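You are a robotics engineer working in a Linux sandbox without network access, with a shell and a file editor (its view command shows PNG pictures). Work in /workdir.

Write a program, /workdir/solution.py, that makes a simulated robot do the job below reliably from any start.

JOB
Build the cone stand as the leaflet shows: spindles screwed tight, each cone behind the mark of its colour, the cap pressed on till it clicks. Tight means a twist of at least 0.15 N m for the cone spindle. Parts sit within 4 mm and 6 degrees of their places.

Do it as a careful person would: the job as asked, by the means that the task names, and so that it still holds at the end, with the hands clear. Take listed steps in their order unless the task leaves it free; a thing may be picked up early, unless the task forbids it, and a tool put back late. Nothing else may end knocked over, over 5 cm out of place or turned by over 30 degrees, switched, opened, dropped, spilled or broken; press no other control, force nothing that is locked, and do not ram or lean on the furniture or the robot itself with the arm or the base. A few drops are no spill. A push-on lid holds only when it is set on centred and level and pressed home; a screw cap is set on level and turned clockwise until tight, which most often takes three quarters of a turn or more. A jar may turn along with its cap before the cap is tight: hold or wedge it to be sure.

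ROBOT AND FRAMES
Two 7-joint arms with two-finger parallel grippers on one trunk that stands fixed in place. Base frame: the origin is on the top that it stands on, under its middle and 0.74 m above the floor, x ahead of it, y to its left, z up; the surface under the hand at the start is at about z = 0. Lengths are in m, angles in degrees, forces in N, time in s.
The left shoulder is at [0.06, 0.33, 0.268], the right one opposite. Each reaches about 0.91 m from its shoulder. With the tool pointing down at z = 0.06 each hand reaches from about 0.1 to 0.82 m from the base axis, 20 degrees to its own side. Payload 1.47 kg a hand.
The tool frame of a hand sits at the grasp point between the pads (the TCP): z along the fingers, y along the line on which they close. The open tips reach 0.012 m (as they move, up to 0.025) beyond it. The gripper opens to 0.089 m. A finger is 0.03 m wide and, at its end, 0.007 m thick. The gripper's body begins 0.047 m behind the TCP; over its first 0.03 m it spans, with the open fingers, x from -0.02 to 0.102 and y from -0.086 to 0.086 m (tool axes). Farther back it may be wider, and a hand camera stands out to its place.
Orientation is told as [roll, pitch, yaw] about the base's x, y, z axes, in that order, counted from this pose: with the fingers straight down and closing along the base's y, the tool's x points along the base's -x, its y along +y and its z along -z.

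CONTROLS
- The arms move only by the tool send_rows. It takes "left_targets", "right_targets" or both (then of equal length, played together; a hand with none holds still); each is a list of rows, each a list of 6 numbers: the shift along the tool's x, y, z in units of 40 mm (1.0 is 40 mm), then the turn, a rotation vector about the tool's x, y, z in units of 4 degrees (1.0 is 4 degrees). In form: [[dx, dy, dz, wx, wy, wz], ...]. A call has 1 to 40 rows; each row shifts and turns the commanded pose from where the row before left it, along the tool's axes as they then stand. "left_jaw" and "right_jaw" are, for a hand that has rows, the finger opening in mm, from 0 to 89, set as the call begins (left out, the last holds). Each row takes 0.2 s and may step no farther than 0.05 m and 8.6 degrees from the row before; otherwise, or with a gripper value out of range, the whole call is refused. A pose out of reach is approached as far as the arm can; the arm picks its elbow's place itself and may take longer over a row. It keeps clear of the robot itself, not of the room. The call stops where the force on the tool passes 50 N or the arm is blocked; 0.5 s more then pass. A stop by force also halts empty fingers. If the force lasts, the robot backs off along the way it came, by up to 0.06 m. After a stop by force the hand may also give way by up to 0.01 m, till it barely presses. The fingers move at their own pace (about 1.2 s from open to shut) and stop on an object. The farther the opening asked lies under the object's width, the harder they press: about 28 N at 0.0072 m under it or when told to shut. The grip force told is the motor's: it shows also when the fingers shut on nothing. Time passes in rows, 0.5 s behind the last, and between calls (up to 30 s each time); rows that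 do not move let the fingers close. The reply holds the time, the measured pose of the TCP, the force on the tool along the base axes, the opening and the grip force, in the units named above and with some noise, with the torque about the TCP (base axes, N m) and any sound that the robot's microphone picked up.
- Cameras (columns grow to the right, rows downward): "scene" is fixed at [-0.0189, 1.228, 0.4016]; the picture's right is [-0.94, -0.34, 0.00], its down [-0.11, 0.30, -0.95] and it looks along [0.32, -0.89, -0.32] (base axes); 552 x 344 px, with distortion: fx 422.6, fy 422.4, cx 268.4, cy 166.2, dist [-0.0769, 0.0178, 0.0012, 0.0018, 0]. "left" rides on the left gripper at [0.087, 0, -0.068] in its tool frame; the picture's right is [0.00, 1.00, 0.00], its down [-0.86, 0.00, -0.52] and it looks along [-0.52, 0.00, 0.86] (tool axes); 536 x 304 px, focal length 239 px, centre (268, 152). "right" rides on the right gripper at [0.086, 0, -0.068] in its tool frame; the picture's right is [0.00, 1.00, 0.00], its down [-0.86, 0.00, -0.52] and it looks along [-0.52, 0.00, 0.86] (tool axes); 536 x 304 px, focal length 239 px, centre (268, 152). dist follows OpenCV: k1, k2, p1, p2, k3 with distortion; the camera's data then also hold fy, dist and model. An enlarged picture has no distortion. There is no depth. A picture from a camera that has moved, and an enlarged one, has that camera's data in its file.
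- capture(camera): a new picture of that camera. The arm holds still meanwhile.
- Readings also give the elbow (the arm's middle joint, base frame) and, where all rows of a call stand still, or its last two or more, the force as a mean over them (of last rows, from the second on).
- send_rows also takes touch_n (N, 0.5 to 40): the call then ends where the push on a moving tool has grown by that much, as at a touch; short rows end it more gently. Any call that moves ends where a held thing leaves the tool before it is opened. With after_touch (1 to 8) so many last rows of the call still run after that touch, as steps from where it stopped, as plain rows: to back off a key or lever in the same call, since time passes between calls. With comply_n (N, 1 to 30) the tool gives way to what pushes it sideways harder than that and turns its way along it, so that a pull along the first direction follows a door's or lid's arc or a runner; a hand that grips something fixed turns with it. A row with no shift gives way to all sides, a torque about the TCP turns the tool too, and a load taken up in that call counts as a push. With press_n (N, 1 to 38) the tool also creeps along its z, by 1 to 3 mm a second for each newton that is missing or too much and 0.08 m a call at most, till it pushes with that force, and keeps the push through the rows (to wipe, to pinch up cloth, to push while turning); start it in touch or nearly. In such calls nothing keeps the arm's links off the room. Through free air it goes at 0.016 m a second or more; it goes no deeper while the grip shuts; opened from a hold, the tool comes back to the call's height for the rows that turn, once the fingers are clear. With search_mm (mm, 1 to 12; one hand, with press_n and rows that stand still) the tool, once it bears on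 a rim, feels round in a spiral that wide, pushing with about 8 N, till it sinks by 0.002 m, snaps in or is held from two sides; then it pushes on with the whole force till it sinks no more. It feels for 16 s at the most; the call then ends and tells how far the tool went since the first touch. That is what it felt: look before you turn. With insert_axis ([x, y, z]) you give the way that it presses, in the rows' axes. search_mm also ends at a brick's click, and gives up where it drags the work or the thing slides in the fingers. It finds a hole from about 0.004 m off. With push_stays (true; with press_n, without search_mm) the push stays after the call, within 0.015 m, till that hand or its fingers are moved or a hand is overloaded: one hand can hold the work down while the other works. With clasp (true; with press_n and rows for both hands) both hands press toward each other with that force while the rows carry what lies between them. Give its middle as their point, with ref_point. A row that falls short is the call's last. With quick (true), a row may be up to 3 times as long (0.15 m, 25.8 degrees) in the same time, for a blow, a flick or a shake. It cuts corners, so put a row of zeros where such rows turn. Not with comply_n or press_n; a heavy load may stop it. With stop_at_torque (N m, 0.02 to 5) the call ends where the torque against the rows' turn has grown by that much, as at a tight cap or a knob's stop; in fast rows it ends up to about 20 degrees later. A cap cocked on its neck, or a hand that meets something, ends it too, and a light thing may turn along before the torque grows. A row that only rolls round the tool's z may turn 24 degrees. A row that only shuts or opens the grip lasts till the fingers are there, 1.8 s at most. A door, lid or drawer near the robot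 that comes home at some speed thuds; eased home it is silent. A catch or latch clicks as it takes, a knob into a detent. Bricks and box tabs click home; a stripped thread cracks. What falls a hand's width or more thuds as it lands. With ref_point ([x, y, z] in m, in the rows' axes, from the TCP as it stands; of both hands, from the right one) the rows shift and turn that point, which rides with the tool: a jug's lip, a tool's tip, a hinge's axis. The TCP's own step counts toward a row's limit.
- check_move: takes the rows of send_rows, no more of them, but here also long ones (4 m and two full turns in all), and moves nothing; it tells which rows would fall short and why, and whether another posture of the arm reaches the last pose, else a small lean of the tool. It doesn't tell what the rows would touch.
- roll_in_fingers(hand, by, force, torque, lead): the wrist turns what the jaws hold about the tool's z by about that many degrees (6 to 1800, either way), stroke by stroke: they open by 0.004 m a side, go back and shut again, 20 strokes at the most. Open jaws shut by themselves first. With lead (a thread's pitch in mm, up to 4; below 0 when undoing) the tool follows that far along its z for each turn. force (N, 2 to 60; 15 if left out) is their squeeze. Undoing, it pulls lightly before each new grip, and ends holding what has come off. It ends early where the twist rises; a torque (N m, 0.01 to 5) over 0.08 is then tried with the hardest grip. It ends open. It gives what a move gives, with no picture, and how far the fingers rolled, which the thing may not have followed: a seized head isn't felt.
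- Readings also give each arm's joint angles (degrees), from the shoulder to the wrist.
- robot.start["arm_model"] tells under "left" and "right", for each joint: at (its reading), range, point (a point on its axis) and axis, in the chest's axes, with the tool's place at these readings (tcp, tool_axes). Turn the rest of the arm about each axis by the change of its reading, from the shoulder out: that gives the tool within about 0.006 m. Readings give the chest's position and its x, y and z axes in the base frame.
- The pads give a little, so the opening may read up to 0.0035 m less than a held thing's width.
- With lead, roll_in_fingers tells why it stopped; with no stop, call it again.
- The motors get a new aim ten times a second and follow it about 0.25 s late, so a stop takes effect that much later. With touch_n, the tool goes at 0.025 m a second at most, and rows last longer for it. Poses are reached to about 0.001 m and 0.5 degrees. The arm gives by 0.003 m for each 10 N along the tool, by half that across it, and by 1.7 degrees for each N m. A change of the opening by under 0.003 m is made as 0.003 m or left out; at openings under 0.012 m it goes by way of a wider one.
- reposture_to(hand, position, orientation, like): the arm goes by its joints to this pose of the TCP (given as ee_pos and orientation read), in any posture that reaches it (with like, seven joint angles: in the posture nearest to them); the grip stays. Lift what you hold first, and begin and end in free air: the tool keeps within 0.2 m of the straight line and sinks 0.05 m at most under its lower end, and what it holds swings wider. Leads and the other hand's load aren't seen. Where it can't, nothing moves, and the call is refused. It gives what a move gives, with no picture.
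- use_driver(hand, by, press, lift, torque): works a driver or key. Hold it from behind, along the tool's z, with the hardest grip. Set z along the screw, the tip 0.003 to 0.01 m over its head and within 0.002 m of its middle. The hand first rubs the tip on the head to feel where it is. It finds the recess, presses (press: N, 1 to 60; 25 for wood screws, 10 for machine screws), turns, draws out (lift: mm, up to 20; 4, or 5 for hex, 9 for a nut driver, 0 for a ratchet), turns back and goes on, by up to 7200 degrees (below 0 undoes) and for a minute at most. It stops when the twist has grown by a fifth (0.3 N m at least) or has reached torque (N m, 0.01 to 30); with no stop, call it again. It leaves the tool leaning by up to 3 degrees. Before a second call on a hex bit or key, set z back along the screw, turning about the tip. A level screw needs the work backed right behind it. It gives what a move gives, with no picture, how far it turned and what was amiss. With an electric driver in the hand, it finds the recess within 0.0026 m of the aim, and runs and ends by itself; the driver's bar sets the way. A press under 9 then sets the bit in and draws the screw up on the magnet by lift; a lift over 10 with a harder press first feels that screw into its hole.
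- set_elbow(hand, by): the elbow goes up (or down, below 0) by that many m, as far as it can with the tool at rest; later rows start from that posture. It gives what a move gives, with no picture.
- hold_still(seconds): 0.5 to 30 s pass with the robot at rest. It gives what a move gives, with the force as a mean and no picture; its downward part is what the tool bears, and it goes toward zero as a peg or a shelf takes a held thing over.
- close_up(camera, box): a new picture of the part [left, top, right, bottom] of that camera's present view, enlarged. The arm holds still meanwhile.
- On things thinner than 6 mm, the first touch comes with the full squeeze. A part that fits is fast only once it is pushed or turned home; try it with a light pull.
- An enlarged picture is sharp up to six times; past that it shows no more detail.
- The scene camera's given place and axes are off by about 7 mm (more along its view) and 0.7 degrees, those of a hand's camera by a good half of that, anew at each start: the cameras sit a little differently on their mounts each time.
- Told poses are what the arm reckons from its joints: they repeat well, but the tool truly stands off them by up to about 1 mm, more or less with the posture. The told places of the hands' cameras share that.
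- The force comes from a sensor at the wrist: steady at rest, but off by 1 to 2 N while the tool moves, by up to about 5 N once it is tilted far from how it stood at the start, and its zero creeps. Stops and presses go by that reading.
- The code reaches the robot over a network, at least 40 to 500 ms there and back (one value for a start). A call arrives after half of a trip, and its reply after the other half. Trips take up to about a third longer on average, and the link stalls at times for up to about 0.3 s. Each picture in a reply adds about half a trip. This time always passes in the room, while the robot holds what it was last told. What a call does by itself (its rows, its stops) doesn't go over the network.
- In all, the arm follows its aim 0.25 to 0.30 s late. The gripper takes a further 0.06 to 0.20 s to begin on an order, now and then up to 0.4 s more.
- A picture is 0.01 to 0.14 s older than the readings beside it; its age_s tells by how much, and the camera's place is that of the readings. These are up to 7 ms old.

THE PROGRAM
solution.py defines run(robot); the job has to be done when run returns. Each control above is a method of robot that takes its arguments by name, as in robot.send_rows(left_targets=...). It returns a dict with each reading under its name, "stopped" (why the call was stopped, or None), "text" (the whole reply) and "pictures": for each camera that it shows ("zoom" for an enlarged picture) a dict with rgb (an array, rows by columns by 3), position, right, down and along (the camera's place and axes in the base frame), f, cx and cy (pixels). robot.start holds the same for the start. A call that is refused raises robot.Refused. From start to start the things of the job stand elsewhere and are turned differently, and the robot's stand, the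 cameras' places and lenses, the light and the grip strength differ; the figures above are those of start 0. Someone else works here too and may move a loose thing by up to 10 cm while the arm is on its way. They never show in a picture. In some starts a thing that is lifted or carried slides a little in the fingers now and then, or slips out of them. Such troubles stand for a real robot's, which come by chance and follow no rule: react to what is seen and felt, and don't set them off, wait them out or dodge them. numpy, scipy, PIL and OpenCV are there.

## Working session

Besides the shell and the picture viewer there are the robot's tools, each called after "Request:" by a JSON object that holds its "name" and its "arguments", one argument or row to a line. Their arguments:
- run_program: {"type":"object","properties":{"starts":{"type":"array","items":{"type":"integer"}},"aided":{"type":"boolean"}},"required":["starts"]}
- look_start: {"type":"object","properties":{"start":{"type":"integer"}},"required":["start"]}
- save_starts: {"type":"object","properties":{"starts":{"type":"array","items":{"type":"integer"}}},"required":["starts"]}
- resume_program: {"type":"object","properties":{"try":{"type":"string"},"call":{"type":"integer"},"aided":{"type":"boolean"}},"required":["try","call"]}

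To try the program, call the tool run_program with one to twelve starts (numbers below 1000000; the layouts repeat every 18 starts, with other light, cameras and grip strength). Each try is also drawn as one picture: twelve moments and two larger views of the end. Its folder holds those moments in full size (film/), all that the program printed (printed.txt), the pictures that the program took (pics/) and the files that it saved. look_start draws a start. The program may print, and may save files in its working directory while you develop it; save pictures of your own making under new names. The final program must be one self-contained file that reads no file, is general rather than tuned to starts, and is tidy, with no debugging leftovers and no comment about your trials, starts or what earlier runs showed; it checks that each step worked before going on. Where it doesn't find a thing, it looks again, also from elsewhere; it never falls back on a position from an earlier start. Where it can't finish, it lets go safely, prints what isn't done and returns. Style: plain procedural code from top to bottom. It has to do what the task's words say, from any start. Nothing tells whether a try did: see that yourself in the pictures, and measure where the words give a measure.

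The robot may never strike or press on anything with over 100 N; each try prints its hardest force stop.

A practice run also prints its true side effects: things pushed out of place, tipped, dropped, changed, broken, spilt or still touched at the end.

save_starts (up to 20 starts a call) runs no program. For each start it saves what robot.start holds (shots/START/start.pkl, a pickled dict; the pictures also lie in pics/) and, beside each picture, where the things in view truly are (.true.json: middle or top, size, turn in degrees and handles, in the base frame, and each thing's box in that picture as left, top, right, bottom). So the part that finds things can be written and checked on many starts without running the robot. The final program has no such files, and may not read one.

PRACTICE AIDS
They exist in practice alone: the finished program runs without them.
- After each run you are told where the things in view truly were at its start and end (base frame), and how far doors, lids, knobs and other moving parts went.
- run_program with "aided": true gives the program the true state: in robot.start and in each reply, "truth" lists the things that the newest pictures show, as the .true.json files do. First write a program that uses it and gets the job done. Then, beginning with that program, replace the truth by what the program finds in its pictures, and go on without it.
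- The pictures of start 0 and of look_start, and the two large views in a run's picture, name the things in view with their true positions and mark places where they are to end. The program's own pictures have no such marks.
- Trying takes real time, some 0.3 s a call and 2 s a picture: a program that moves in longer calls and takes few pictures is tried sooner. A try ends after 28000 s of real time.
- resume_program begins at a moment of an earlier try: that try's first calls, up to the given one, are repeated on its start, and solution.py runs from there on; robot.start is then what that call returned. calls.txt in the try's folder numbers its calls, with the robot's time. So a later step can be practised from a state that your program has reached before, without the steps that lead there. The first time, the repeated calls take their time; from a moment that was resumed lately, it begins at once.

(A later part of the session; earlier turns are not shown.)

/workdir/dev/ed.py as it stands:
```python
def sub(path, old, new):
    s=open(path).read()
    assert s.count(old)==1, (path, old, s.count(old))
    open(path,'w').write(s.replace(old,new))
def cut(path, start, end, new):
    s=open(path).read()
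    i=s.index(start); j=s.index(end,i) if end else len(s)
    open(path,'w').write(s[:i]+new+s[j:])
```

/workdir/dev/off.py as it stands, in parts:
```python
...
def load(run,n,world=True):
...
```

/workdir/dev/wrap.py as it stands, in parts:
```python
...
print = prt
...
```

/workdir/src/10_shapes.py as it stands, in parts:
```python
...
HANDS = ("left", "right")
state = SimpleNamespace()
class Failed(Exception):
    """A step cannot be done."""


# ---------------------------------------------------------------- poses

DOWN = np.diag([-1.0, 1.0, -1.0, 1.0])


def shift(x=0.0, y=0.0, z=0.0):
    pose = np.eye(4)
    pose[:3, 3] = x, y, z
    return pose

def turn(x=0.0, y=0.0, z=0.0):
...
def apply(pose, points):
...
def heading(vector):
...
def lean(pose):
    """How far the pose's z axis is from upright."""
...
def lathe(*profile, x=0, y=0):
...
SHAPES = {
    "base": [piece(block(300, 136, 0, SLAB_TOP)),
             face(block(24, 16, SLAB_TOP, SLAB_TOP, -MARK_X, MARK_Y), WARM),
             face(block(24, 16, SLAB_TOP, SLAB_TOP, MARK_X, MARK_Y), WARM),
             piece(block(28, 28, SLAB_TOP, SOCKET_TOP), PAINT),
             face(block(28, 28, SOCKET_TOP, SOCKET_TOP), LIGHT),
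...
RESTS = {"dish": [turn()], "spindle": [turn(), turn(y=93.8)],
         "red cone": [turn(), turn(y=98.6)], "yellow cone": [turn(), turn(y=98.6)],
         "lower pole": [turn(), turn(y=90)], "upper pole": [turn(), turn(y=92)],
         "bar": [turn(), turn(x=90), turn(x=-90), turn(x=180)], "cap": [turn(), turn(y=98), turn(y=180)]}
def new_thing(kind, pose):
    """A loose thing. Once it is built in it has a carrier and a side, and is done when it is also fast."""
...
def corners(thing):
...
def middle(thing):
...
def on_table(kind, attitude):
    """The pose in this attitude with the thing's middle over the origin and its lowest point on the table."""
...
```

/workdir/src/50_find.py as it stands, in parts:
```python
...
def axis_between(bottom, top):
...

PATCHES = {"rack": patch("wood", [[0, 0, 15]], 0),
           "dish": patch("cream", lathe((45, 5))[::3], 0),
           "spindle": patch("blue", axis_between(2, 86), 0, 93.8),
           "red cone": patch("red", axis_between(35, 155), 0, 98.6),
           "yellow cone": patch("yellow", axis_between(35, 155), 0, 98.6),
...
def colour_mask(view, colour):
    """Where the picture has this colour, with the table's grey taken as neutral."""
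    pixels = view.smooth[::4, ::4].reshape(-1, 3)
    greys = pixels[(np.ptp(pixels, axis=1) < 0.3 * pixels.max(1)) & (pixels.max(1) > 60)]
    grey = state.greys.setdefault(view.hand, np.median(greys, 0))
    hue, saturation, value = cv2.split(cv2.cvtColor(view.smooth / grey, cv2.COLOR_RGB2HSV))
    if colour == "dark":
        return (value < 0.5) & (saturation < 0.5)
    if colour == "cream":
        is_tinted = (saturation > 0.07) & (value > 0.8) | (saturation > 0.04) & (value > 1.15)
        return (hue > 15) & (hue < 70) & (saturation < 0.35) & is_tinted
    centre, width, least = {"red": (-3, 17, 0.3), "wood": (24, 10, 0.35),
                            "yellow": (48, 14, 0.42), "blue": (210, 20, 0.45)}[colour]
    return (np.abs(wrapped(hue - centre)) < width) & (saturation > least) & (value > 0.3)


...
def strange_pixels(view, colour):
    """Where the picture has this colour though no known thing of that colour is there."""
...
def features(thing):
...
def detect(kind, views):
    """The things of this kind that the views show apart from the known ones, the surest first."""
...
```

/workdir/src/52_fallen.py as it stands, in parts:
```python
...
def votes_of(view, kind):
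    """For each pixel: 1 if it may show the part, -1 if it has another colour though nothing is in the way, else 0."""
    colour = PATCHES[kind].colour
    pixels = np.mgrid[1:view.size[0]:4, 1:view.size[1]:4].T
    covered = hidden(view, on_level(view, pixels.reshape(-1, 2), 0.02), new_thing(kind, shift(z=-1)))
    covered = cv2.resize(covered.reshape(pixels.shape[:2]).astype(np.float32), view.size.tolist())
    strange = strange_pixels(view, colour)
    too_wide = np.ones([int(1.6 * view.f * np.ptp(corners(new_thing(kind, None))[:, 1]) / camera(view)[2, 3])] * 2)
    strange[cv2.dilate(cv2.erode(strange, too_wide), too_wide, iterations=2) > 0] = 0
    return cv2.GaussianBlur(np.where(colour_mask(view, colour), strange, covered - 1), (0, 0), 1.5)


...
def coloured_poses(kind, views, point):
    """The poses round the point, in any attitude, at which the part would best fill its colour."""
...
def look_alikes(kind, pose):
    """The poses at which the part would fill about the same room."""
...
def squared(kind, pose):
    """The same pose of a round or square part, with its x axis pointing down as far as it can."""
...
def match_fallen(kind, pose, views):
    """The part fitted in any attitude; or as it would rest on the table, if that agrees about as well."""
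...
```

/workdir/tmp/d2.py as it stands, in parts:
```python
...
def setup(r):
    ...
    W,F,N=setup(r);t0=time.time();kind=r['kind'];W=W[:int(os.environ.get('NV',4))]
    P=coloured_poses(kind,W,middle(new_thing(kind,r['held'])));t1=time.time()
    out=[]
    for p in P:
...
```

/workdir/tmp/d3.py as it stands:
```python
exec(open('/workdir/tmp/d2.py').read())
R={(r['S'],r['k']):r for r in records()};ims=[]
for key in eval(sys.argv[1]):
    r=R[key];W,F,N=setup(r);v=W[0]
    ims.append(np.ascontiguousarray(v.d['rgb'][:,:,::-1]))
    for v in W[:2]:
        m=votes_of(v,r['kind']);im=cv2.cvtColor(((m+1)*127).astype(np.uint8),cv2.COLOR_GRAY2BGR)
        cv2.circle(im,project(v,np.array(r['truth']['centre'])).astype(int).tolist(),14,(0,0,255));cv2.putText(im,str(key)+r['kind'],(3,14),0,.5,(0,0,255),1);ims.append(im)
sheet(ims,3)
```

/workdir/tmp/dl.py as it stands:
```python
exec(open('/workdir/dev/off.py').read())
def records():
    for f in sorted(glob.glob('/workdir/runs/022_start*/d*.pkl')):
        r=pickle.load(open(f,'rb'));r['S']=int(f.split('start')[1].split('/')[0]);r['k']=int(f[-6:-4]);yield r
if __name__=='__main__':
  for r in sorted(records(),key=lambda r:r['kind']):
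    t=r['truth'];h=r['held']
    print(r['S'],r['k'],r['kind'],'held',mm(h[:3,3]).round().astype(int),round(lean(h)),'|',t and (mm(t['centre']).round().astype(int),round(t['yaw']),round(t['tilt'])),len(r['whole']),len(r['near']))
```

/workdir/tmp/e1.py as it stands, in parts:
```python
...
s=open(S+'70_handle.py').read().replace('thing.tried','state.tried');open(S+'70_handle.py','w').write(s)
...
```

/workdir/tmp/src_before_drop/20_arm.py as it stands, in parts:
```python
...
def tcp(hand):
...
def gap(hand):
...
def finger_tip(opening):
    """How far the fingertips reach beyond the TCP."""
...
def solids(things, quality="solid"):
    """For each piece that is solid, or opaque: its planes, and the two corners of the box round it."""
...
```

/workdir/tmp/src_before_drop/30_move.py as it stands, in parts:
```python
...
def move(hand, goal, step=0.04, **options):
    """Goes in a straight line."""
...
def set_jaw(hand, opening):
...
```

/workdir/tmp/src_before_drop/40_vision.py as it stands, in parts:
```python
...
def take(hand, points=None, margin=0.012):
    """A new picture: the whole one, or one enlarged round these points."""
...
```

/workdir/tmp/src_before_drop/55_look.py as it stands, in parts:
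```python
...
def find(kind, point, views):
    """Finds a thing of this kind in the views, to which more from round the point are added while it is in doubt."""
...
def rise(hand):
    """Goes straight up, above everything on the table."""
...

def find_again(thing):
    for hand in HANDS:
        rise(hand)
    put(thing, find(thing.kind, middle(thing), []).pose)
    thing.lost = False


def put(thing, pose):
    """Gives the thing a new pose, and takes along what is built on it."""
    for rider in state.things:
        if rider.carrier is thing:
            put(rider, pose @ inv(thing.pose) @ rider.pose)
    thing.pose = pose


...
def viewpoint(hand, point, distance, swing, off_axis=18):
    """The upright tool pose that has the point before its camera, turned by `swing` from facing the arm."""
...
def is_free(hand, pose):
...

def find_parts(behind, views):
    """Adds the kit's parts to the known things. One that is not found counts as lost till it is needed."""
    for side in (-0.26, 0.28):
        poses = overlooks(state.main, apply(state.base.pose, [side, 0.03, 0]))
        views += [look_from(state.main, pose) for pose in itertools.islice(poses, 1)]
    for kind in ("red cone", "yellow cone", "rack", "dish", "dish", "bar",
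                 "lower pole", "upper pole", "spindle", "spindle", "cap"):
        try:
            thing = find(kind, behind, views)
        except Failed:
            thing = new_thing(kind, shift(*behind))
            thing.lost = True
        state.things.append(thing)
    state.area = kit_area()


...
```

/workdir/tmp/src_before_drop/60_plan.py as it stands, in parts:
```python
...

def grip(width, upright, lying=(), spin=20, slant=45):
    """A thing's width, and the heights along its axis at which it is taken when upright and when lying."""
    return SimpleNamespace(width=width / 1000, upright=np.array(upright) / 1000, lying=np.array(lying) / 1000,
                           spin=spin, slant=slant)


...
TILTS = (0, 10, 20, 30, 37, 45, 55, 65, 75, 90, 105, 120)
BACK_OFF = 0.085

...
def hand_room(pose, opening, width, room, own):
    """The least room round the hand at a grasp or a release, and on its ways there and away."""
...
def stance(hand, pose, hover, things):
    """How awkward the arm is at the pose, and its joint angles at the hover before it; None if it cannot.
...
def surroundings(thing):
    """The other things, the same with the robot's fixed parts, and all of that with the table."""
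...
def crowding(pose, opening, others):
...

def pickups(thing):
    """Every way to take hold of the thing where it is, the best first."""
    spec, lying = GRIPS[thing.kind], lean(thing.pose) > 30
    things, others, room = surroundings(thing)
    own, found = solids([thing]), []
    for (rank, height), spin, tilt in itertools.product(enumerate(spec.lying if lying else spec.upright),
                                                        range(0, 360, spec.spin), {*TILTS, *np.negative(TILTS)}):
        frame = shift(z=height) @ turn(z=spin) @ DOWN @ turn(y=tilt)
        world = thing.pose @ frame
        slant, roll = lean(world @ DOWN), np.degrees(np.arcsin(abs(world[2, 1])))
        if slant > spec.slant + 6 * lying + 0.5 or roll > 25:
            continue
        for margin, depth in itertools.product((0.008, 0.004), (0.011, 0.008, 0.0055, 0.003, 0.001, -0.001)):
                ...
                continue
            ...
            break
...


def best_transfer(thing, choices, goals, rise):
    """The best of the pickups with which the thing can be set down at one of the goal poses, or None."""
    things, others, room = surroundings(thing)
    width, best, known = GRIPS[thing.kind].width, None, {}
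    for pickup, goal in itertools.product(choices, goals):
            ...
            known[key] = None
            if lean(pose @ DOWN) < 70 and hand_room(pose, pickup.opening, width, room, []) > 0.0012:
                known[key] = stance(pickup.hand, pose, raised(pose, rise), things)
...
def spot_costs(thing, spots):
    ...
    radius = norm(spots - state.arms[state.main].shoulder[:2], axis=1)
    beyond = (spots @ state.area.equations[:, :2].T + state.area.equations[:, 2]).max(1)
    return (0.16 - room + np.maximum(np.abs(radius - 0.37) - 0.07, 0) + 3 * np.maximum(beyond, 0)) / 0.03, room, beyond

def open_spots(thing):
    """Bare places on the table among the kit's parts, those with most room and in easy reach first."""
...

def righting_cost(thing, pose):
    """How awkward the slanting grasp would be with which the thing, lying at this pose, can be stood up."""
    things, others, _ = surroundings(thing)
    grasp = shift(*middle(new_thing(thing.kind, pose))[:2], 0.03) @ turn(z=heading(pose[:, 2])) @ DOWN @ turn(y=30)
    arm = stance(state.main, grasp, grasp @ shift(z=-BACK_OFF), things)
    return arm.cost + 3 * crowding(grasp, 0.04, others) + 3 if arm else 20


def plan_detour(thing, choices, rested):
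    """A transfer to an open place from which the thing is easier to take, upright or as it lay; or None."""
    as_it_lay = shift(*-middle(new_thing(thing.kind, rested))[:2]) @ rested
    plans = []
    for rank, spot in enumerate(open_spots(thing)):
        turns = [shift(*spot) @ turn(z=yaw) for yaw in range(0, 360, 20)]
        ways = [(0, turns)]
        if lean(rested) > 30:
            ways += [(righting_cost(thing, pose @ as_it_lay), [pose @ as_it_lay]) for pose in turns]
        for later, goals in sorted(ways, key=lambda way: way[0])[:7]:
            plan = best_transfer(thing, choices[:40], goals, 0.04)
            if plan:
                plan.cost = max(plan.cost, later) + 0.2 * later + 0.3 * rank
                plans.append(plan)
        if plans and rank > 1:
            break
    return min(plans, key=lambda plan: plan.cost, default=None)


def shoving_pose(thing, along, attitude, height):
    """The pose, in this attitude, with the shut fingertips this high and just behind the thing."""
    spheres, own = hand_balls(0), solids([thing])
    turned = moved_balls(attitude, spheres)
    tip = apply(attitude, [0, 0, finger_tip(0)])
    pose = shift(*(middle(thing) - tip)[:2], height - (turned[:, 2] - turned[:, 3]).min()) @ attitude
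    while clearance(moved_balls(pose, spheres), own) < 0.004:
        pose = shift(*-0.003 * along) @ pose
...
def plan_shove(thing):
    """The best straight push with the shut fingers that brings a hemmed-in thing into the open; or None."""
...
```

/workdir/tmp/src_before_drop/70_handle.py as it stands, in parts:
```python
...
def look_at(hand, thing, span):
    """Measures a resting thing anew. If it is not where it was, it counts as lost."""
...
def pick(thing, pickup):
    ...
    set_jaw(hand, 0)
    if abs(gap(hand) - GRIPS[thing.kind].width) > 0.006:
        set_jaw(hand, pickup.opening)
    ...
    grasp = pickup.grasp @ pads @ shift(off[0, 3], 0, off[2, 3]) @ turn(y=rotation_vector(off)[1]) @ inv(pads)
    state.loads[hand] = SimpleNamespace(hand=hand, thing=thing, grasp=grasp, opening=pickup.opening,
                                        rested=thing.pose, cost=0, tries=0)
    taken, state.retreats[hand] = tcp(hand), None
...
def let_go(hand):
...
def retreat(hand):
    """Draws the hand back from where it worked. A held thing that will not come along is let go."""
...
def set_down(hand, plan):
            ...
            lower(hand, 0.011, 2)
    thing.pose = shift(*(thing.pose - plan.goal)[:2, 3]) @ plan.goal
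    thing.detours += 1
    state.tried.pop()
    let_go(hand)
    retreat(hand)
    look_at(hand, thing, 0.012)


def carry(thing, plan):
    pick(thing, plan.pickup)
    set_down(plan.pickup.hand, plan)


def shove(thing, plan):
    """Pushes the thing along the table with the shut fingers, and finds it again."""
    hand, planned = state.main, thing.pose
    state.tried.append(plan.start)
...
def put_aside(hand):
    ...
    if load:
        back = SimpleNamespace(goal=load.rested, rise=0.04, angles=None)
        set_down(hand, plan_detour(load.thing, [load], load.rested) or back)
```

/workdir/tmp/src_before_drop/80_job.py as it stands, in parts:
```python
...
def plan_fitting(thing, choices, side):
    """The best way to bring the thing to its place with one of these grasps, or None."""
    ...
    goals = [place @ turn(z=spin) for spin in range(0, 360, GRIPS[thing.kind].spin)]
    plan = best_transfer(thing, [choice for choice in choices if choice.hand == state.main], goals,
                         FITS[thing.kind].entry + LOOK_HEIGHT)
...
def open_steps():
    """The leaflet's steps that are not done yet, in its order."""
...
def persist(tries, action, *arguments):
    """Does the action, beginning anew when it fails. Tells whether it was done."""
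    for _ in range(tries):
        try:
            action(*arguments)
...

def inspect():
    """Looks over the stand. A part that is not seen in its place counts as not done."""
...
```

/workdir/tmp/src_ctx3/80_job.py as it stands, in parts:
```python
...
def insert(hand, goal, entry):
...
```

View /workdir/tmp/a.png

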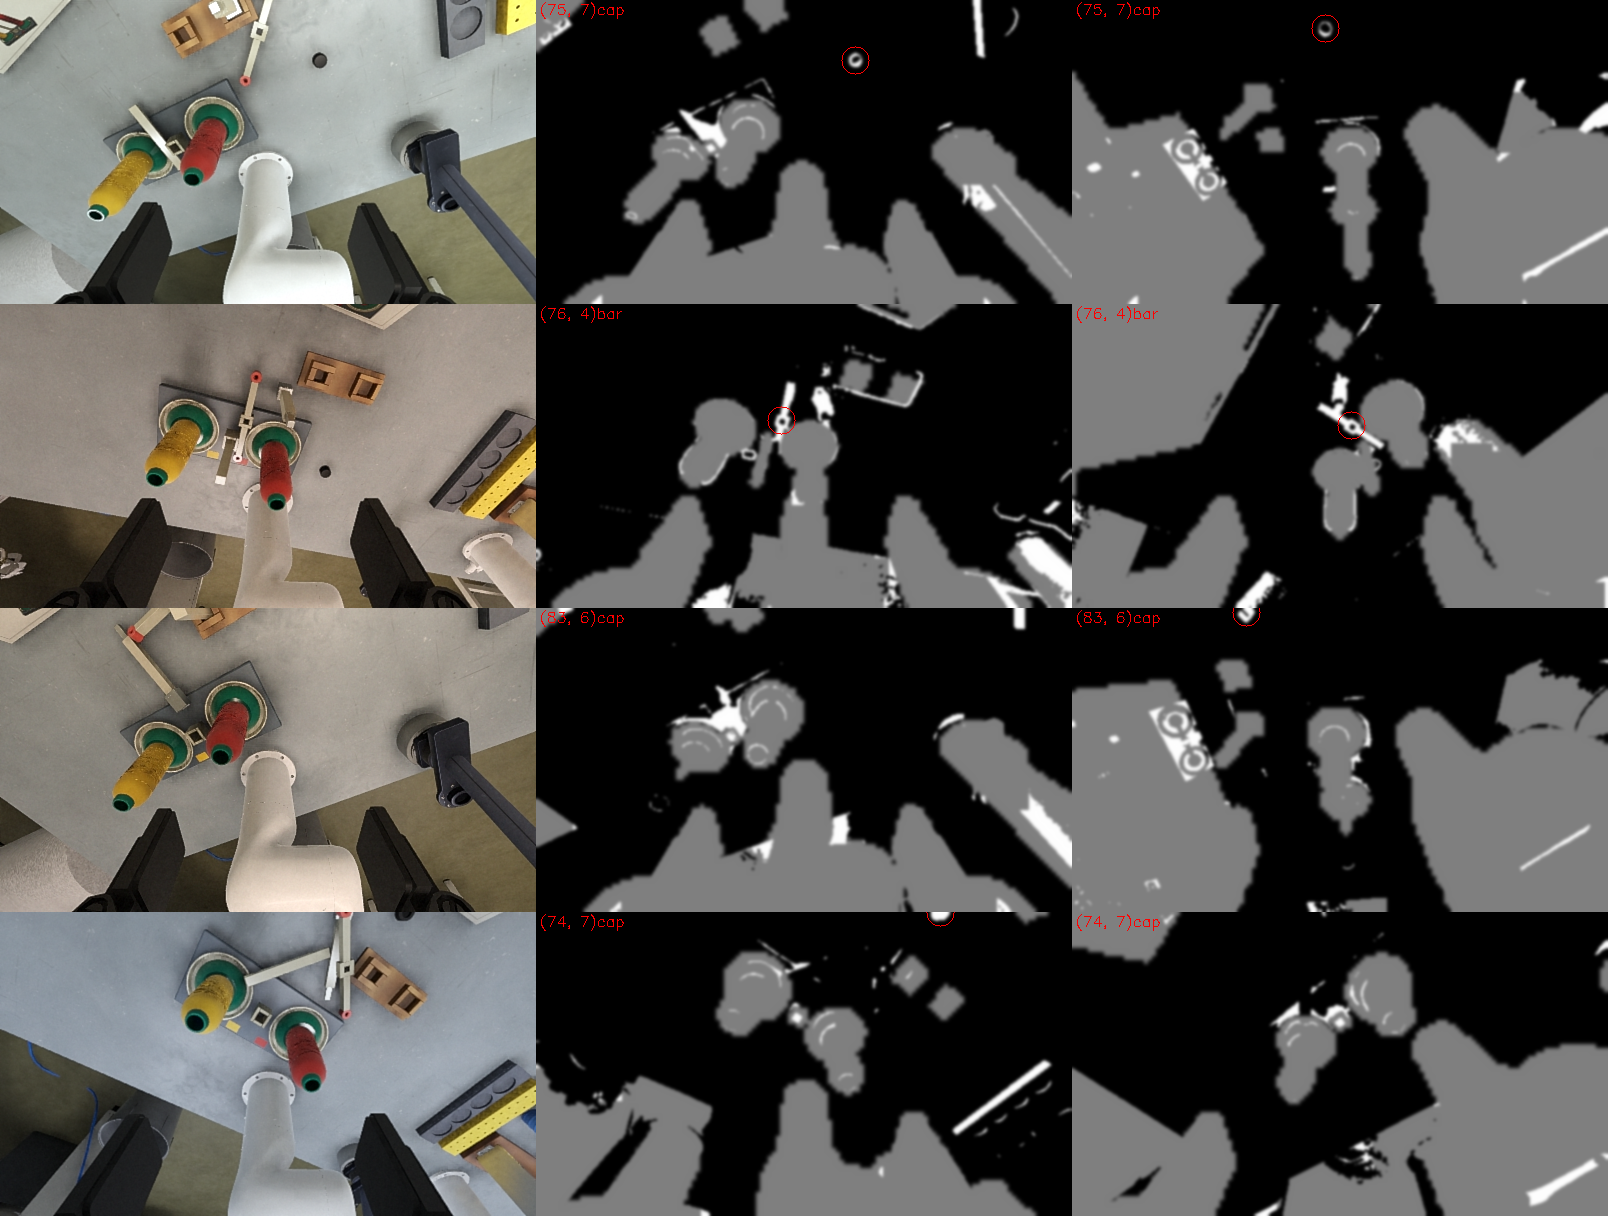

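```bash
cd /workdir && python3 - <<'EOF'
import sys,os; sys.path.insert(0,'/workdir/dev')
from ed import *
os.rename('/workdir/src/52_fallen.py','/workdir/src/57_fallen.py')
f='/workdir/src/57_fallen.py'
sub(f,'''    strange = strange_pixels(view, colour)
''','''    strange = cv2.morphologyEx(strange_pixels(view, colour), cv2.MORPH_CLOSE, np.ones((5, 5)))
''')
sub(f,'np.where(colour_mask(view, colour), strange, covered - 1)','np.where(colour_mask(view, colour) | strange, strange, covered - 1)')
open(f,'a').write('''

def best_match(kind, poses, views):
    return max((match_fallen(kind, pose, views) for pose in poses), key=lambda thing: thing.evidence)


def go_round(point, distances, count):
    """Takes the camera to free places from which it sees the point, each from another side. Yields at each."""
    for swing in (0, 70, -70, -135, 135, 35, -35):
        poses = (viewpoint(state.main, point, distance, swing, 28) for distance in distances)
        pose = next((pose for pose in poses if is_free(state.main, pose)), None)
        if count and pose is not None and attempt(travel, state.main, pose):
            count -= 1
            yield


def candidates(kind, point):
    """What looks like such a part in whole pictures from round the point, the likeliest first."""
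    views = [take(state.main) for _ in go_round(point, (0.48, 0.56), 4)]
    if not views:
        return []
    poses = coloured_poses(kind, views, point) + [thing.pose for thing in detect(kind, views)[:3]]
    found = [best_match(kind, look_alikes(kind, pose)[:8], views) for pose in poses]
    return sorted((thing for thing in found if thing.evidence > 0.27 and beyond_kit(middle(thing)) < 0.25),
                  key=lambda thing: -thing.evidence)


def examine(candidate):
    """The candidate's pose as enlarged pictures show it; None if they show no such part."""
    kind, views = candidate.kind, []
    state.things.append(candidate)
    try:
        for _ in go_round(middle(candidate), (0.38, 0.48, 0.56), 3):
            views.append(take(state.main, features(candidate), 0.02))
            if kind == "bar":
                views.append(take(state.main, [middle(candidate)], 0.03))
    finally:
        state.things.pop()
    if len(views) > 1:
        best = best_match(kind, look_alikes(kind, candidate.pose), views)
        if best.evidence > 0.45:
            return best.pose
    return None


def find_part(thing):
    """Looks for a part where it was last known, and then farther off. It may lie in any way, on anything."""
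    last, seen = np.r_[middle(thing)[:2], 0.02], []
    set_jaw(state.main, 0.089)
    ring = sorted((apply(shift(*last) @ turn(z=angle), [0.25, 0, 0]) for angle in range(0, 360, 60)), key=beyond_kit)
    for point in [last] + [point for point in ring if beyond_kit(point) < 0.15]:
        fresh = (found for found in candidates(thing.kind, point) if all(norm(middle(found) - s) > 0.02 for s in seen))
        for candidate in itertools.islice(fresh, 2):
            seen.append(middle(candidate))
            pose = examine(candidate)
            if pose is not None:
                return same_way_round(thing, pose)
    raise Failed("no %s is to be seen" % thing.kind)


def same_way_round(thing, pose):
    """The lower pole's ends look alike. A pole topples about its foot, so that is the end that has moved less."""
    if thing.kind != "lower pole":
        return pose
    return min(pose, squared(thing.kind, pose @ shift(z=0.15) @ turn(x=180)),
               key=lambda option: norm((option - thing.pose)[:2, 3]) - 0.05 * option[2, 2])


def find_again(thing):
    for hand in HANDS:
        rise(hand)
    put(thing, find("base", middle(thing), []).pose if thing is state.base else find_part(thing))
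    thing.lost = False
''')
f='/workdir/src/55_look.py'
cut(f,'def find_again','def put(','')
sub(f,'def find_parts','''def beyond_kit(points):
    return (np.asarray(points)[..., :2] @ state.area.equations[:, :2].T + state.area.equations[:, 2]).max(-1)


def find_parts''')
sub('/workdir/src/10_shapes.py','''    """A step cannot be done."""
''','''    """A step cannot be done."""


def attempt(action, *arguments):
    """Does the action, and tells whether that worked."""
    try:
        action(*arguments)
    except Failed as trouble:
        print("Trouble: %s." % trouble)
        return False
    return True
''')
cut('/workdir/src/80_job.py','    for _ in range(tries):\n        try:','def inspect','''    return any(attempt(action, *arguments) for _ in range(tries))


''')

f='/workdir/src/60_plan.py'
cut(f,'def grip(','BACK_OFF =','''TILTS = (0, 10, 20, 30, 37, 45, 55, 65, 75, 90, 105, 120, 135, 143, 150, 160, 170, 180)
DEPTHS = (0.011, 0.008, 0.0055, 0.003, 0.001, -0.001)


def hold(frame, width, rank, depths=DEPTHS, margins=(0.008, 0.004)):
    """A place for the fingers on a thing: how far their tips may go past it, and the room to leave at each side."""
    return SimpleNamespace(frame=frame @ DOWN, width=width / 1000, rank=rank, depths=depths, margins=margins)


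def holds_round(width, heights, spin):
    """Holds across a thing's axis, at these heights (in mm) and all round it."""
    return [hold(shift(z=height / 1000) @ turn(z=angle), width, rank)
            for rank, height in enumerate(heights) for angle in range(0, 360, spin)]


def grip(width, upright, tumbled=(), spin=20, slant=45):
    """A thing's holds when it is upright and when it has tumbled, and how far the hand may slant at it."""
    return SimpleNamespace(upright=holds_round(width, upright, spin), tumbled=holds_round(width, tumbled, spin),
                           spin=spin, slant=slant)


GRIPS = {"dish": grip(24, [10], slant=25),
         "spindle": grip(22, [73], [45, 62, 28, 10]),
         "red cone": grip(52, [132], [95, 120, 70]),
         "yellow cone": grip(52, [132], [95, 120, 70]),
         "lower pole": grip(16, [126, 138], [100, 75, 125, 50, 25, 140, 10], spin=90),
         "upper pole": grip(16, [120], [95, 70, 120, 50], spin=90),
         "bar": grip(24, [13], spin=180, slant=25),
         "cap": grip(25, [13], [9, 6, 12])}
GRIPS["bar"].tumbled += [
    hold(shift(x / 1000, 0, 0.008) @ turn(x=side) @ turn(z=spin) @ shift(z=(across if side % 180 else 16) / 2000),
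         16 if side % 180 else across, abs(x) / 30, [0.007], [0.004])
    for x, across in ((0, 24), (32, 12), (-32, 12), (58, 12), (-58, 12))
    for side in range(0, 360, 90) for spin in (0, 180)]
GRIPS["cap"].tumbled += [hold(shift(z=0.009) @ turn(x=side), 18, 5) for side in (90, -90)]
# Attitudes from which a part that has tumbled drops into a rest nearer to upright.
TIPPED = {"bar": [turn(x=angle) for angle in (45, -45, 135, -135)], "cap": [turn(y=25), turn(y=112)]}
''')
cut(f,'def pickups','def best_transfer','''def grasps_by(thing, holds, steepest):
    """The ways to take the thing by these holds with the hand no more slanted than that."""
    things, others, room = surroundings(thing)
    own, found = solids([thing]), []
    for place, tilt in itertools.product(holds, {*TILTS, *np.negative(TILTS[:-1])}):
        frame = place.frame @ turn(y=tilt)
        world = thing.pose @ frame
        slant, roll = lean(world @ DOWN), np.degrees(np.arcsin(min(abs(world[2, 1]), 1)))
        if slant > steepest + 0.5 or roll > (25 if GRIPS[thing.kind].spin < 90 else 50):
            continue
        for margin, depth in itertools.product(place.margins, place.depths):
            if depth * abs(np.sin(np.radians(tilt))) + 0.012 * abs(np.cos(np.radians(tilt))) < 0.0028:
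                continue
            grasp, opening = frame @ shift(z=depth - finger_tip(place.width)), place.width + 2 * margin
            pose = thing.pose @ grasp
            if hand_room(pose, opening, place.width, room, own) < 0.0012:
                continue
            cost = slant / 30 + roll / 10 + place.rank * 0.4 + (margin < 0.008) + crowding(pose, opening, others)
            arm = stance(state.main, pose, pose @ shift(z=-BACK_OFF), things)
            if arm:
                found.append(SimpleNamespace(hand=state.main, grasp=grasp, width=place.width, opening=opening, tilt=tilt,
                                             angles=arm.angles, cost=cost + arm.cost,
                                             may_fit=thing.kind not in TIPPED or holds is GRIPS[thing.kind].upright))
            break
    return found


def pickups(thing):
    """Every way to take hold of the thing where it is, the best first."""
    spec = GRIPS[thing.kind]
    found = grasps_by(thing, spec.upright, spec.slant + lean(thing.pose)) if lean(thing.pose) < 30 else []
    if lean(thing.pose) >= 30 or (not found and not is_on_table(thing)):
        found = grasps_by(thing, spec.tumbled, 56)
    return sorted(found, key=lambda pickup: pickup.cost)


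def is_on_table(thing):
    return abs(apply(thing.pose, corners(thing))[:, 2].min()) < 0.002


''')
sub(f,'    width, best, known = GRIPS[thing.kind].width, None, {}','    best, known = None, {}')
sub(f,'hand_room(pose, pickup.opening, width, room, [])','hand_room(pose, pickup.opening, pickup.width, room, [])')
sub(f,'''    beyond = (spots @ state.area.equations[:, :2].T + state.area.equations[:, 2]).max(1)
''','''    beyond = beyond_kit(spots)
''')
cut(f,'def righting_cost','def shoving_pose','''def righting_cost(thing, pose):
    """How much trouble is left till the thing, set down at this pose, stands upright."""
    if lean(pose) < 50:
        return 0
    further = 6 * (lean(pose) > 140)
    if thing.kind == "bar":
        return 4 + further
    things, others, _ = surroundings(thing)
    grasp = shift(*middle(new_thing(thing.kind, pose))[:2], 0.03) @ turn(z=heading(pose[:, 2])) @ DOWN @ turn(y=30)
    arm = stance(state.main, grasp, grasp @ shift(z=-BACK_OFF), things)
    return further + (arm.cost + 3 * crowding(grasp, 0.04, others) + 3 if arm else 20)


def plan_detour(thing, choices, rested):
    """A transfer to an open place from which the thing is easier to take, upright if that can be; or None."""
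    plans = []
    for rank, spot in enumerate(open_spots(thing)):
        for attitude, tips in [(a, False) for a in RESTS[thing.kind]] + [(a, True) for a in TIPPED.get(thing.kind, [])]:
            if lean(attitude) > lean(rested) + 30 or (tips and lean(attitude) > lean(rested) - 10):
                continue
            goals = [shift(*spot) @ turn(z=yaw) @ on_table(thing.kind, attitude) for yaw in range(0, 360, 20)]
            delay = 4 * (lean(rested) > 30 and abs(lean(attitude) - lean(rested)) < 20 and thing.kind in TIPPED)
            ways = [(0, goals)] if lean(attitude) < 50 else [(righting_cost(thing, goal), [goal]) for goal in goals]
            for later, some in sorted(ways, key=lambda way: way[0])[:8]:
                plan = best_transfer(thing, choices[:60], some, 0.04)
                if plan:
                    plan.cost, plan.tips = max(plan.cost, later + delay) + 0.2 * later + 0.3 * rank, tips
                    plans.append(plan)
        if plans and rank > 1:
            break
    return min(plans, key=lambda plan: plan.cost, default=None)


''')
f='/workdir/src/70_handle.py'
sub(f,'abs(gap(hand) - GRIPS[thing.kind].width) > 0.006','abs(gap(hand) - pickup.width) > 0.006')
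sub(f,'''SimpleNamespace(hand=hand, thing=thing, grasp=grasp, opening=pickup.opening,
                                        rested=thing.pose, cost=0, tries=0)''','''SimpleNamespace(**{**vars(pickup), "grasp": grasp, "cost": 0},
                                        thing=thing, rested=thing.pose, tries=0)''')
cut(f,'    thing.pose = shift(*(thing.pose - plan.goal)','def carry','''    thing.pose = shift(*(thing.pose - plan.goal)[:2, 3]) @ plan.goal
    thing.detours += 1
    state.tried.pop()
    let_go(hand)
    if plan.tips:
        thing.lost = True
        move(hand, shift(*-0.022 * tcp(hand)[:2, 2]) @ state.aims[hand], 0.002, touch_n=8)
        state.retreats[hand] = tcp(hand) @ shift(z=-BACK_OFF)
    retreat(hand)
    if thing.lost:
        find_again(thing)
    else:
        look_at(hand, thing, 0.012)


''')
sub(f,'SimpleNamespace(goal=load.rested, rise=0.04, angles=None)','SimpleNamespace(goal=load.rested, rise=0.04, angles=None, tips=False)')
sub('/workdir/src/80_job.py','[choice for choice in choices if choice.hand == state.main]','[choice for choice in choices if choice.may_fit]')
EOF
cat > tmp/d6.py <<'EOF'
# planner dry run on the drop records
exec(open('/workdir/tmp/d2.py').read())
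def show(plan,tag):
    p=plan.pickup;return f"{tag} c{plan.cost:.1f} t{p.tilt} w{p.width*1000:.0f} sl{lean(thing.pose@p.grasp@DOWN):.0f}->{lean(plan.goal@p.grasp@DOWN):.0f} lean{lean(plan.goal):.0f}"
for r in sorted(records(),key=lambda r:r['kind']):
    if not eval(sys.argv[1]): continue
    try: pose=pickle.load(open(f"/workdir/tmp/fit_{r['S']}_{r['k']}.pkl",'rb'))
    except: continue
    W,F,N=setup(r);kind=r['kind'];t0=time.time()
    keep,_=pickle.load(open([c for c in sorted(glob.glob(f"/workdir/runs/022_start{r['S']}/c*.pkl"),key=lambda c:int(c.split('/c')[-1][:-4])) if int(c.split('/c')[-1][:-4])>=W[0].d['call']][0],'rb'))
    state.red_side=keep['red_side'];state.things=keep['things'];state.base=keep['base'];state.tried=[]
    for t in state.things: t.pieces=SHAPES[t.kind]
    for t in state.things:
        if t.lost and t.carrier: t.lost=False
    thing=state.things[r['index']];assert thing.kind==kind
    thing.pose=same_way_round(thing,pose);thing.lost=False
    if norm(middle(thing)-r['truth']['centre'])>.006: print(r['S'],r['k'],kind,'no fit');continue
    side=next((s for k,s in open_steps() if k==kind),0);out=[f"{r['S']} {r['k']} {kind} {lean(thing.pose):.0f}/{r['truth']['tilt']} z{middle(thing)[2]*1000:.0f}"]
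    for it in range(5):
        ch=pickups(thing);plans=[];p=plan_fitting(thing,ch,side)
        if p: plans.append((p.cost,p,'fit'))
        if all(c>5 for c,*_ in plans):
            p=plan_detour(thing,ch,thing.pose)
            if p: plans.append((p.cost+.5+3*it,p,'tip' if p.tips else 'det'))
        if all(c>9 for c,*_ in plans):
            p=plan_shove(thing)
            if p: plans.append((p.cost/2+8+3*it,p,'shove'))
        if not plans: out.append(f'NONE ({len(ch)} pickups)');break
        c,p,tag=min(plans,key=lambda e:e[0])
        if tag=='shove': out.append(f'shove c{p.cost:.1f}');thing.pose=shift(*(p.end-p.start)[:3,3])@thing.pose;continue
        out.append(show(p,tag))
        if tag=='fit': break
        thing.pose=p.goal
        if p.tips:
            a=max((a for a in RESTS[kind] if lean(a)<lean(p.goal)),key=lambda a:(a[2,:3]@p.goal[2,:3]))
            thing.pose=shift(*middle(thing)[:2])@turn(z=heading((p.goal@inv(a))[:,0]))@on_table(kind,a)
    print(' | '.join(out),f'{time.time()-t0:.0f}s',flush=True)
EOF
export OMP_NUM_THREADS=1 OPENBLAS_NUM_THREADS=1; (python3 tmp/d2.py "r['kind'] in ('bar','cap','dish')" > tmp/o1.txt 2>&1 &  python3 tmp/d2.py "r['kind'] not in ('bar','cap','dish')" > tmp/o2.txt 2>&1; wait); cat tmp/o1.txt tmp/o2.txt | sed -E 's/next \[\(?([0-9.]*)[^|]*\|/nx \1 |/; s/n5 seed \[[^]]*\]//' | awk '/cone|spindle|dish/ || !/\| d \[ ?-?[0-2] +-?[0-2] +-?[0-3]\]/'
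```

```text
74 5 bar  d [-73 103 8] lean 91/14 ev 0.54 nx 0.51 | d [-69 100 2] lean 95/14 ev 0.31 rival 0.31 2/10s
75 7 cap  d [ -55 -195 0] lean 180/0 ev 0.23 nx 0.23 | d [ -55 -195 0] lean 0/0 ev 0.05 rival 0.05 2/5s
77 3 cap  d [16 -4 10] lean 163/127 ev 0.25 nx 0.21 | d [19 -2 8] lean 113/127 ev 0.29 rival 0.27 2/4s
78 7 cap  d [-234 -367 18] lean 177/98 ev 0.28 nx 0.22 | d [-234 -367 18] lean 0/98 ev 0.00 rival 0.00 2/3s
86 1 dish  d [0 0 2] lean 0/0 ev 0.64 nx 0.6 | d [0 0 7] lean 180/0 ev 0.61 rival 0.61 3/1s
86 2 dish  d [-1 1 0] lean 0/0 ev 0.71 nx 0.58 | d [0 1 0] lean 0/0 ev 0.54 rival 0.50 3/2s
86 3 dish  d [1 0 0] lean 1/0 ev 0.59 nx 0.57 | d [0 0 1] lean 1/0 ev 0.57 rival 0.57 4/1s
73 1 lower pole  d [-201 -44 0] lean 0/0 ev 0.19 nx 0.17 | d [-198 -49 55] lean 14/0 ev 0.12 rival 0.12 2/4s
82 3 lower pole  d [132 -81 -37] lean 126/0 ev 0.25 nx 0.24 | d [129 -83 -35] lean 127/0 ev 0.15 rival 0.15 2/4s
86 8 lower pole  d [-10 10 1] lean 10/0 ev 0.44 nx 0.32 | d [-11 11 1] lean 12/0 ev 0.33 rival 0.33 2/4s
89 4 lower pole n3 seed [-4 5 30] d [-4 6 33] lean 177/0 ev 0.36 nx 0.26 | d [ 1 0 42] lean 180/0 ev 0.35 rival 0.35 1/2s
74 2 red cone  d [2 1 0] lean 95/97 ev 0.66 nx 0.57 | d [ 2 1 -1] lean 96/97 ev 0.62 rival 0.25 2/2s
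75 2 red cone  d [ 2 1 -1] lean 95/97 ev 0.67 nx 0.67 | d [ 2 1 -2] lean 96/97 ev 0.67 rival 0.23 2/2s
76 2 red cone  d [ 17 15 -19] lean 12/0 ev 0.13 nx 0.11 | d [ 18 17 -14] lean 14/0 ev 0.09 rival 0.08 2/2s
78 2 red cone  d [10 -2 0] lean 7/0 ev 0.19 nx 0.13 | d [6 0 6] lean 6/0 ev 0.25 rival 0.11 2/1s
80 3 red cone  d [ 7 2 -2] lean 5/0 ev 0.33 nx 0.25 | d [0 0 1] lean 0/0 ev 0.70 rival 0.12 3/2s
82 2 red cone  d [0 0 1] lean 6/6 ev 0.73 nx 0.38 | d [0 0 1] lean 6/6 ev 0.73 rival 0.19 3/2s
83 2 red cone  d [1 0 2] lean 0/0 ev 0.80 nx 0.8 | d [ 0 -1 2] lean 0/0 ev 0.81 rival 0.18 3/2s
86 7 red cone  d [-11 4 -32] lean 14/0 ev 0.16 nx 0.11 | d [ -9 4 -34] lean 12/0 ev 0.08 rival 0.06 2/2s
89 3 red cone  d [-4 -2 -6] lean 25/36 ev 0.23 nx 0.18 | d [1 0 1] lean 35/36 ev 0.72 rival 0.17 3/1s
72 1 spindle  d [-1 -1 -1] lean 0/0 ev 0.57 nx 0.56 | d [-1 -1 -1] lean 0/0 ev 0.65 rival 0.18 2/1s
72 2 spindle  d [-2 1 0] lean 94/93 ev 0.67 nx 0.67 | d [-2 1 0] lean 94/93 ev 0.71 rival 0.26 2/2s
72 3 spindle  d [0 0 1] lean 103/102 ev 0.64 nx 0.64 | d [-1 1 -1] lean 102/102 ev 0.62 rival 0.25 2/1s
80 1 spindle  d [-1 0 0] lean 94/94 ev 0.69 nx 0.69 | d [-1 0 0] lean 94/94 ev 0.58 rival 0.18 2/2s
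86 4 spindle n4 seed [ 0 2 21] d [0 1 0] lean 0/0 ev 0.62 nx 0.62 | d [1 1 0] lean 0/0 ev 0.66 rival 0.20 1/1s
86 5 spindle  d [-1 0 0] lean 94/94 ev 0.69 nx 0.68 | d [0 0 0] lean 94/94 ev 0.69 rival 0.34 2/2s
89 1 spindle n4 seed [ -2 3 -32] d [ 0 -1 0] lean 0/0 ev 0.58 nx 0.57 | d [ 0 -1 0] lean 0/0 ev 0.56 rival 0.16 2/1s
78 4 upper pole  d [ 39 2 -73] lean 69/18 ev 0.38 nx 0.37 | d [ 33 5 -69] lean 109/18 ev 0.30 rival 0.29 3/4s
72 4 yellow cone  d [ 1 -1 -1] lean 96/97 ev 0.64 nx 0.2 | d [ 0 -1 -2] lean 97/97 ev 0.59 rival 0.33 2/2s
74 1 yellow cone  d [-1 0 2] lean 0/0 ev 0.69 nx 0.18 | d [0 0 0] lean 0/0 ev 0.71 rival 0.16 2/2s
75 1 yellow cone  d [-3 -3 10] lean 108/97 ev 0.20 nx 0.14 | d [ 2 -2 0] lean 99/97 ev 0.46 rival 0.23 3/2s
76 1 yellow cone  d [ 4 0 48] lean 38/97 ev 0.14 nx 0.13 | d [ 9 17 73] lean 145/97 ev 0.08 rival 0.07 2/1s
78 1 yellow cone  d [ 67 -154 -51] lean 95/0 ev 0.67 nx 0.66 | d [ 67 -154 -48] lean 95/0 ev 0.61 rival 0.31 2/2s
80 2 yellow cone  d [2 0 0] lean 99/97 ev 0.63 nx 0.21 | d [ 2 0 -1] lean 96/97 ev 0.61 rival 0.26 3/2s
82 1 yellow cone  d [ 8 1 -4] lean 7/0 ev 0.20 nx 0.14 | d [ 6 -1 1] lean 5/0 ev 0.23 rival 0.10 3/2s
83 1 yellow cone  d [-6 6 4] lean 9/0 ev 0.22 nx 0.13 | d [-6 4 -4] lean 5/0 ev 0.13 rival 0.12 3/2s
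86 6 yellow cone  d [-2 3 -2] lean 95/97 ev 0.64 nx 0.33 | d [-2 2 -2] lean 96/97 ev 0.65 rival 0.19 3/2s
89 2 yellow cone  d [ 2 -1 0] lean 99/97 ev 0.60 nx 0.6 | d [ 2 -1 -1] lean 96/97 ev 0.60 rival 0.30 3/2s
```

```bash
cd /workdir && python3 tmp/d3.py "[(73,1),(75,7),(76,1),(76,2)]"
```

```text
(no output)
```

View /workdir/tmp/a.png

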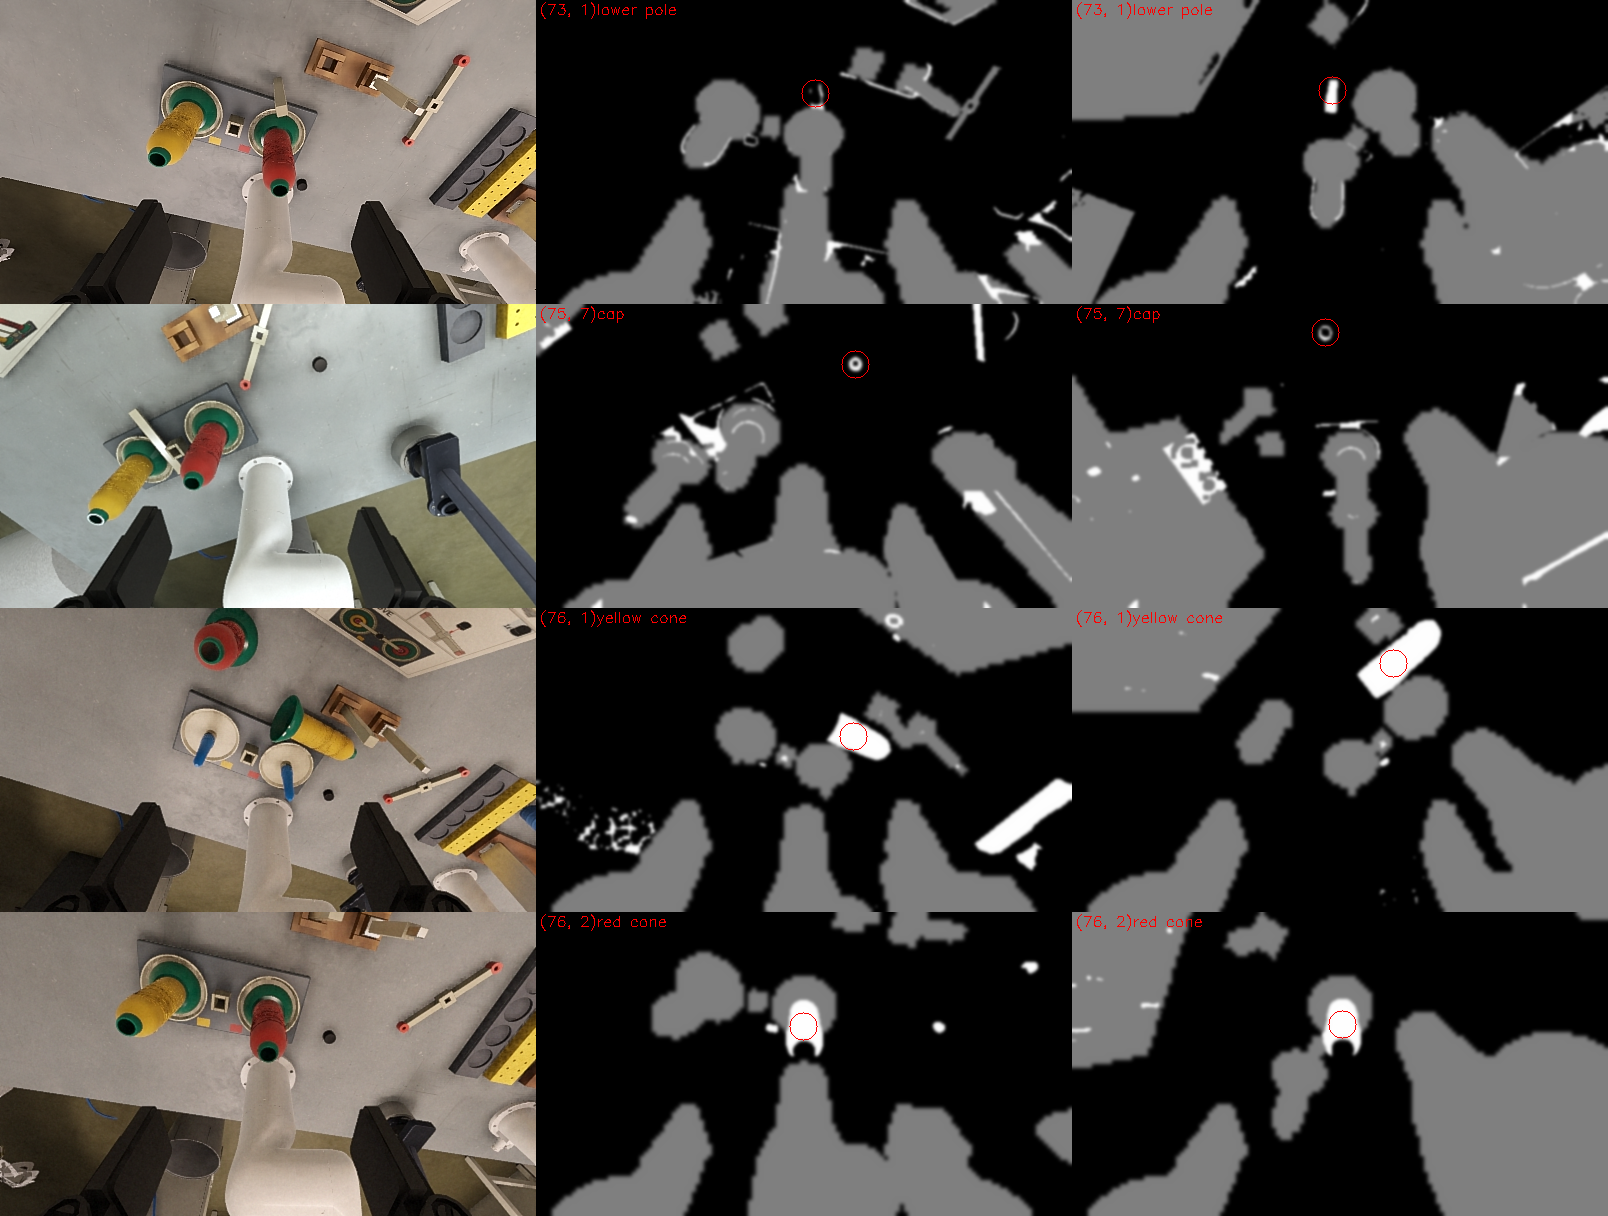

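```bash
cd /workdir && python3 - <<'EOF'
import sys,os; sys.path.insert(0,'/workdir/dev')
from ed import *
f='/workdir/src/57_fallen.py'
sub(f,'cv2.morphologyEx(strange_pixels(view, colour), cv2.MORPH_CLOSE, np.ones((5, 5)))','ndimage.binary_fill_holes(strange_pixels(view, colour)).astype(np.uint8)')
sub(f,'strange, covered - 1)','strange, 0.7 * (covered - 1))')
sub(f,'-1 if it has another colour though nothing is in the way, else 0.','below 0 if it has another colour with nothing in the way.')
f='/workdir/src/50_find.py'
s=open(f).read().replace('axis_between(35, 155)','THREAD').replace('PATCHES = {','THREAD = lathe((23, 32), (23, 87), (23, 142))[::6]\nPATCHES = {');open(f,'w').write(s)
sub(f,'''        is_tinted = (saturation > 0.07) & (value > 0.8) | (saturation > 0.04) & (value > 1.15)
''','''        is_tinted = saturation > np.interp(value, [0.5, 0.6, 0.78, 0.8, 1.14, 1.15], [1, 0.14, 0.11, 0.07, 0.07, 0.04])
''')
s=open('/workdir/tmp/d2.py').read().replace("t1=time.time()\n","P+=[t.pose for t in detect(kind,W)[:3]];t1=time.time()\n",1);open('/workdir/tmp/d2.py','w').write(s)
EOF
export OMP_NUM_THREADS=1 OPENBLAS_NUM_THREADS=1; (python3 tmp/d2.py "r['kind'] in ('bar','cap','dish','spindle')" > tmp/o1.txt 2>&1 &  python3 tmp/d2.py "r['kind'] not in ('bar','cap','dish','spindle')" > tmp/o2.txt 2>&1; wait); cat tmp/o1.txt tmp/o2.txt | sed -E 's/next \[\(?([0-9.]*)[^|]*\|/nx \1 |/; s/n[0-9] seed \[[^]]*\]//' | awk '!/\| d \[ ?-?[0-2] +-?[0-2] +-?[0-3]\]/'; cat tmp/o1.txt tmp/o2.txt | wc -l
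```

```text
86 10 bar  d [ 109 -130 -165] lean 114/0 ev 0.38 nx 0.37 | d [ 113 -134 -165] lean 112/0 ev 0.34 rival 0.33 7/7s
77 3 cap  d [ 69 103 -2] lean 155/127 ev 0.20 nx 0.19 | d [ 69 103 -2] lean 0/127 ev 0.00 rival 0.00 5/4s
78 7 cap  d [-260 -897 -3] lean 180/98 ev 0.29 nx 0.28 | d [-260 -897 -3] lean 0/98 ev 0.05 rival 0.05 4/4s
86 1 dish  d [0 0 2] lean 1/0 ev 0.63 nx 0.33 | d [0 0 7] lean 180/0 ev 0.62 rival 0.61 4/1s
86 8 lower pole  d [ 6 5 52] lean 10/0 ev 0.34 nx 0.33 | d [ 8 3 50] lean 171/0 ev 0.22 rival 0.22 7/4s
89 4 lower pole  d [ -29 -658 -85] lean 90/0 ev 0.34 nx 0.34 | d [ -29 -658 -85] lean 90/0 ev 0.05 rival 0.05 7/5s
74 4 upper pole  d [-20 -10 0] lean 92/92 ev 0.49 nx 0.45 | d [-20 -11 -4] lean 92/92 ev 0.40 rival 0.38 8/8s
78 4 upper pole  d [ 106 -606 -122] lean 92/18 ev 0.45 nx 0.43 | d [ 106 -606 -122] lean 92/18 ev 0.05 rival 0.05 13/6s
78 1 yellow cone  d [ 67 -155 -51] lean 95/0 ev 0.66 nx 0.66 | d [ 67 -154 -48] lean 95/0 ev 0.61 rival 0.33 6/2s
78
```

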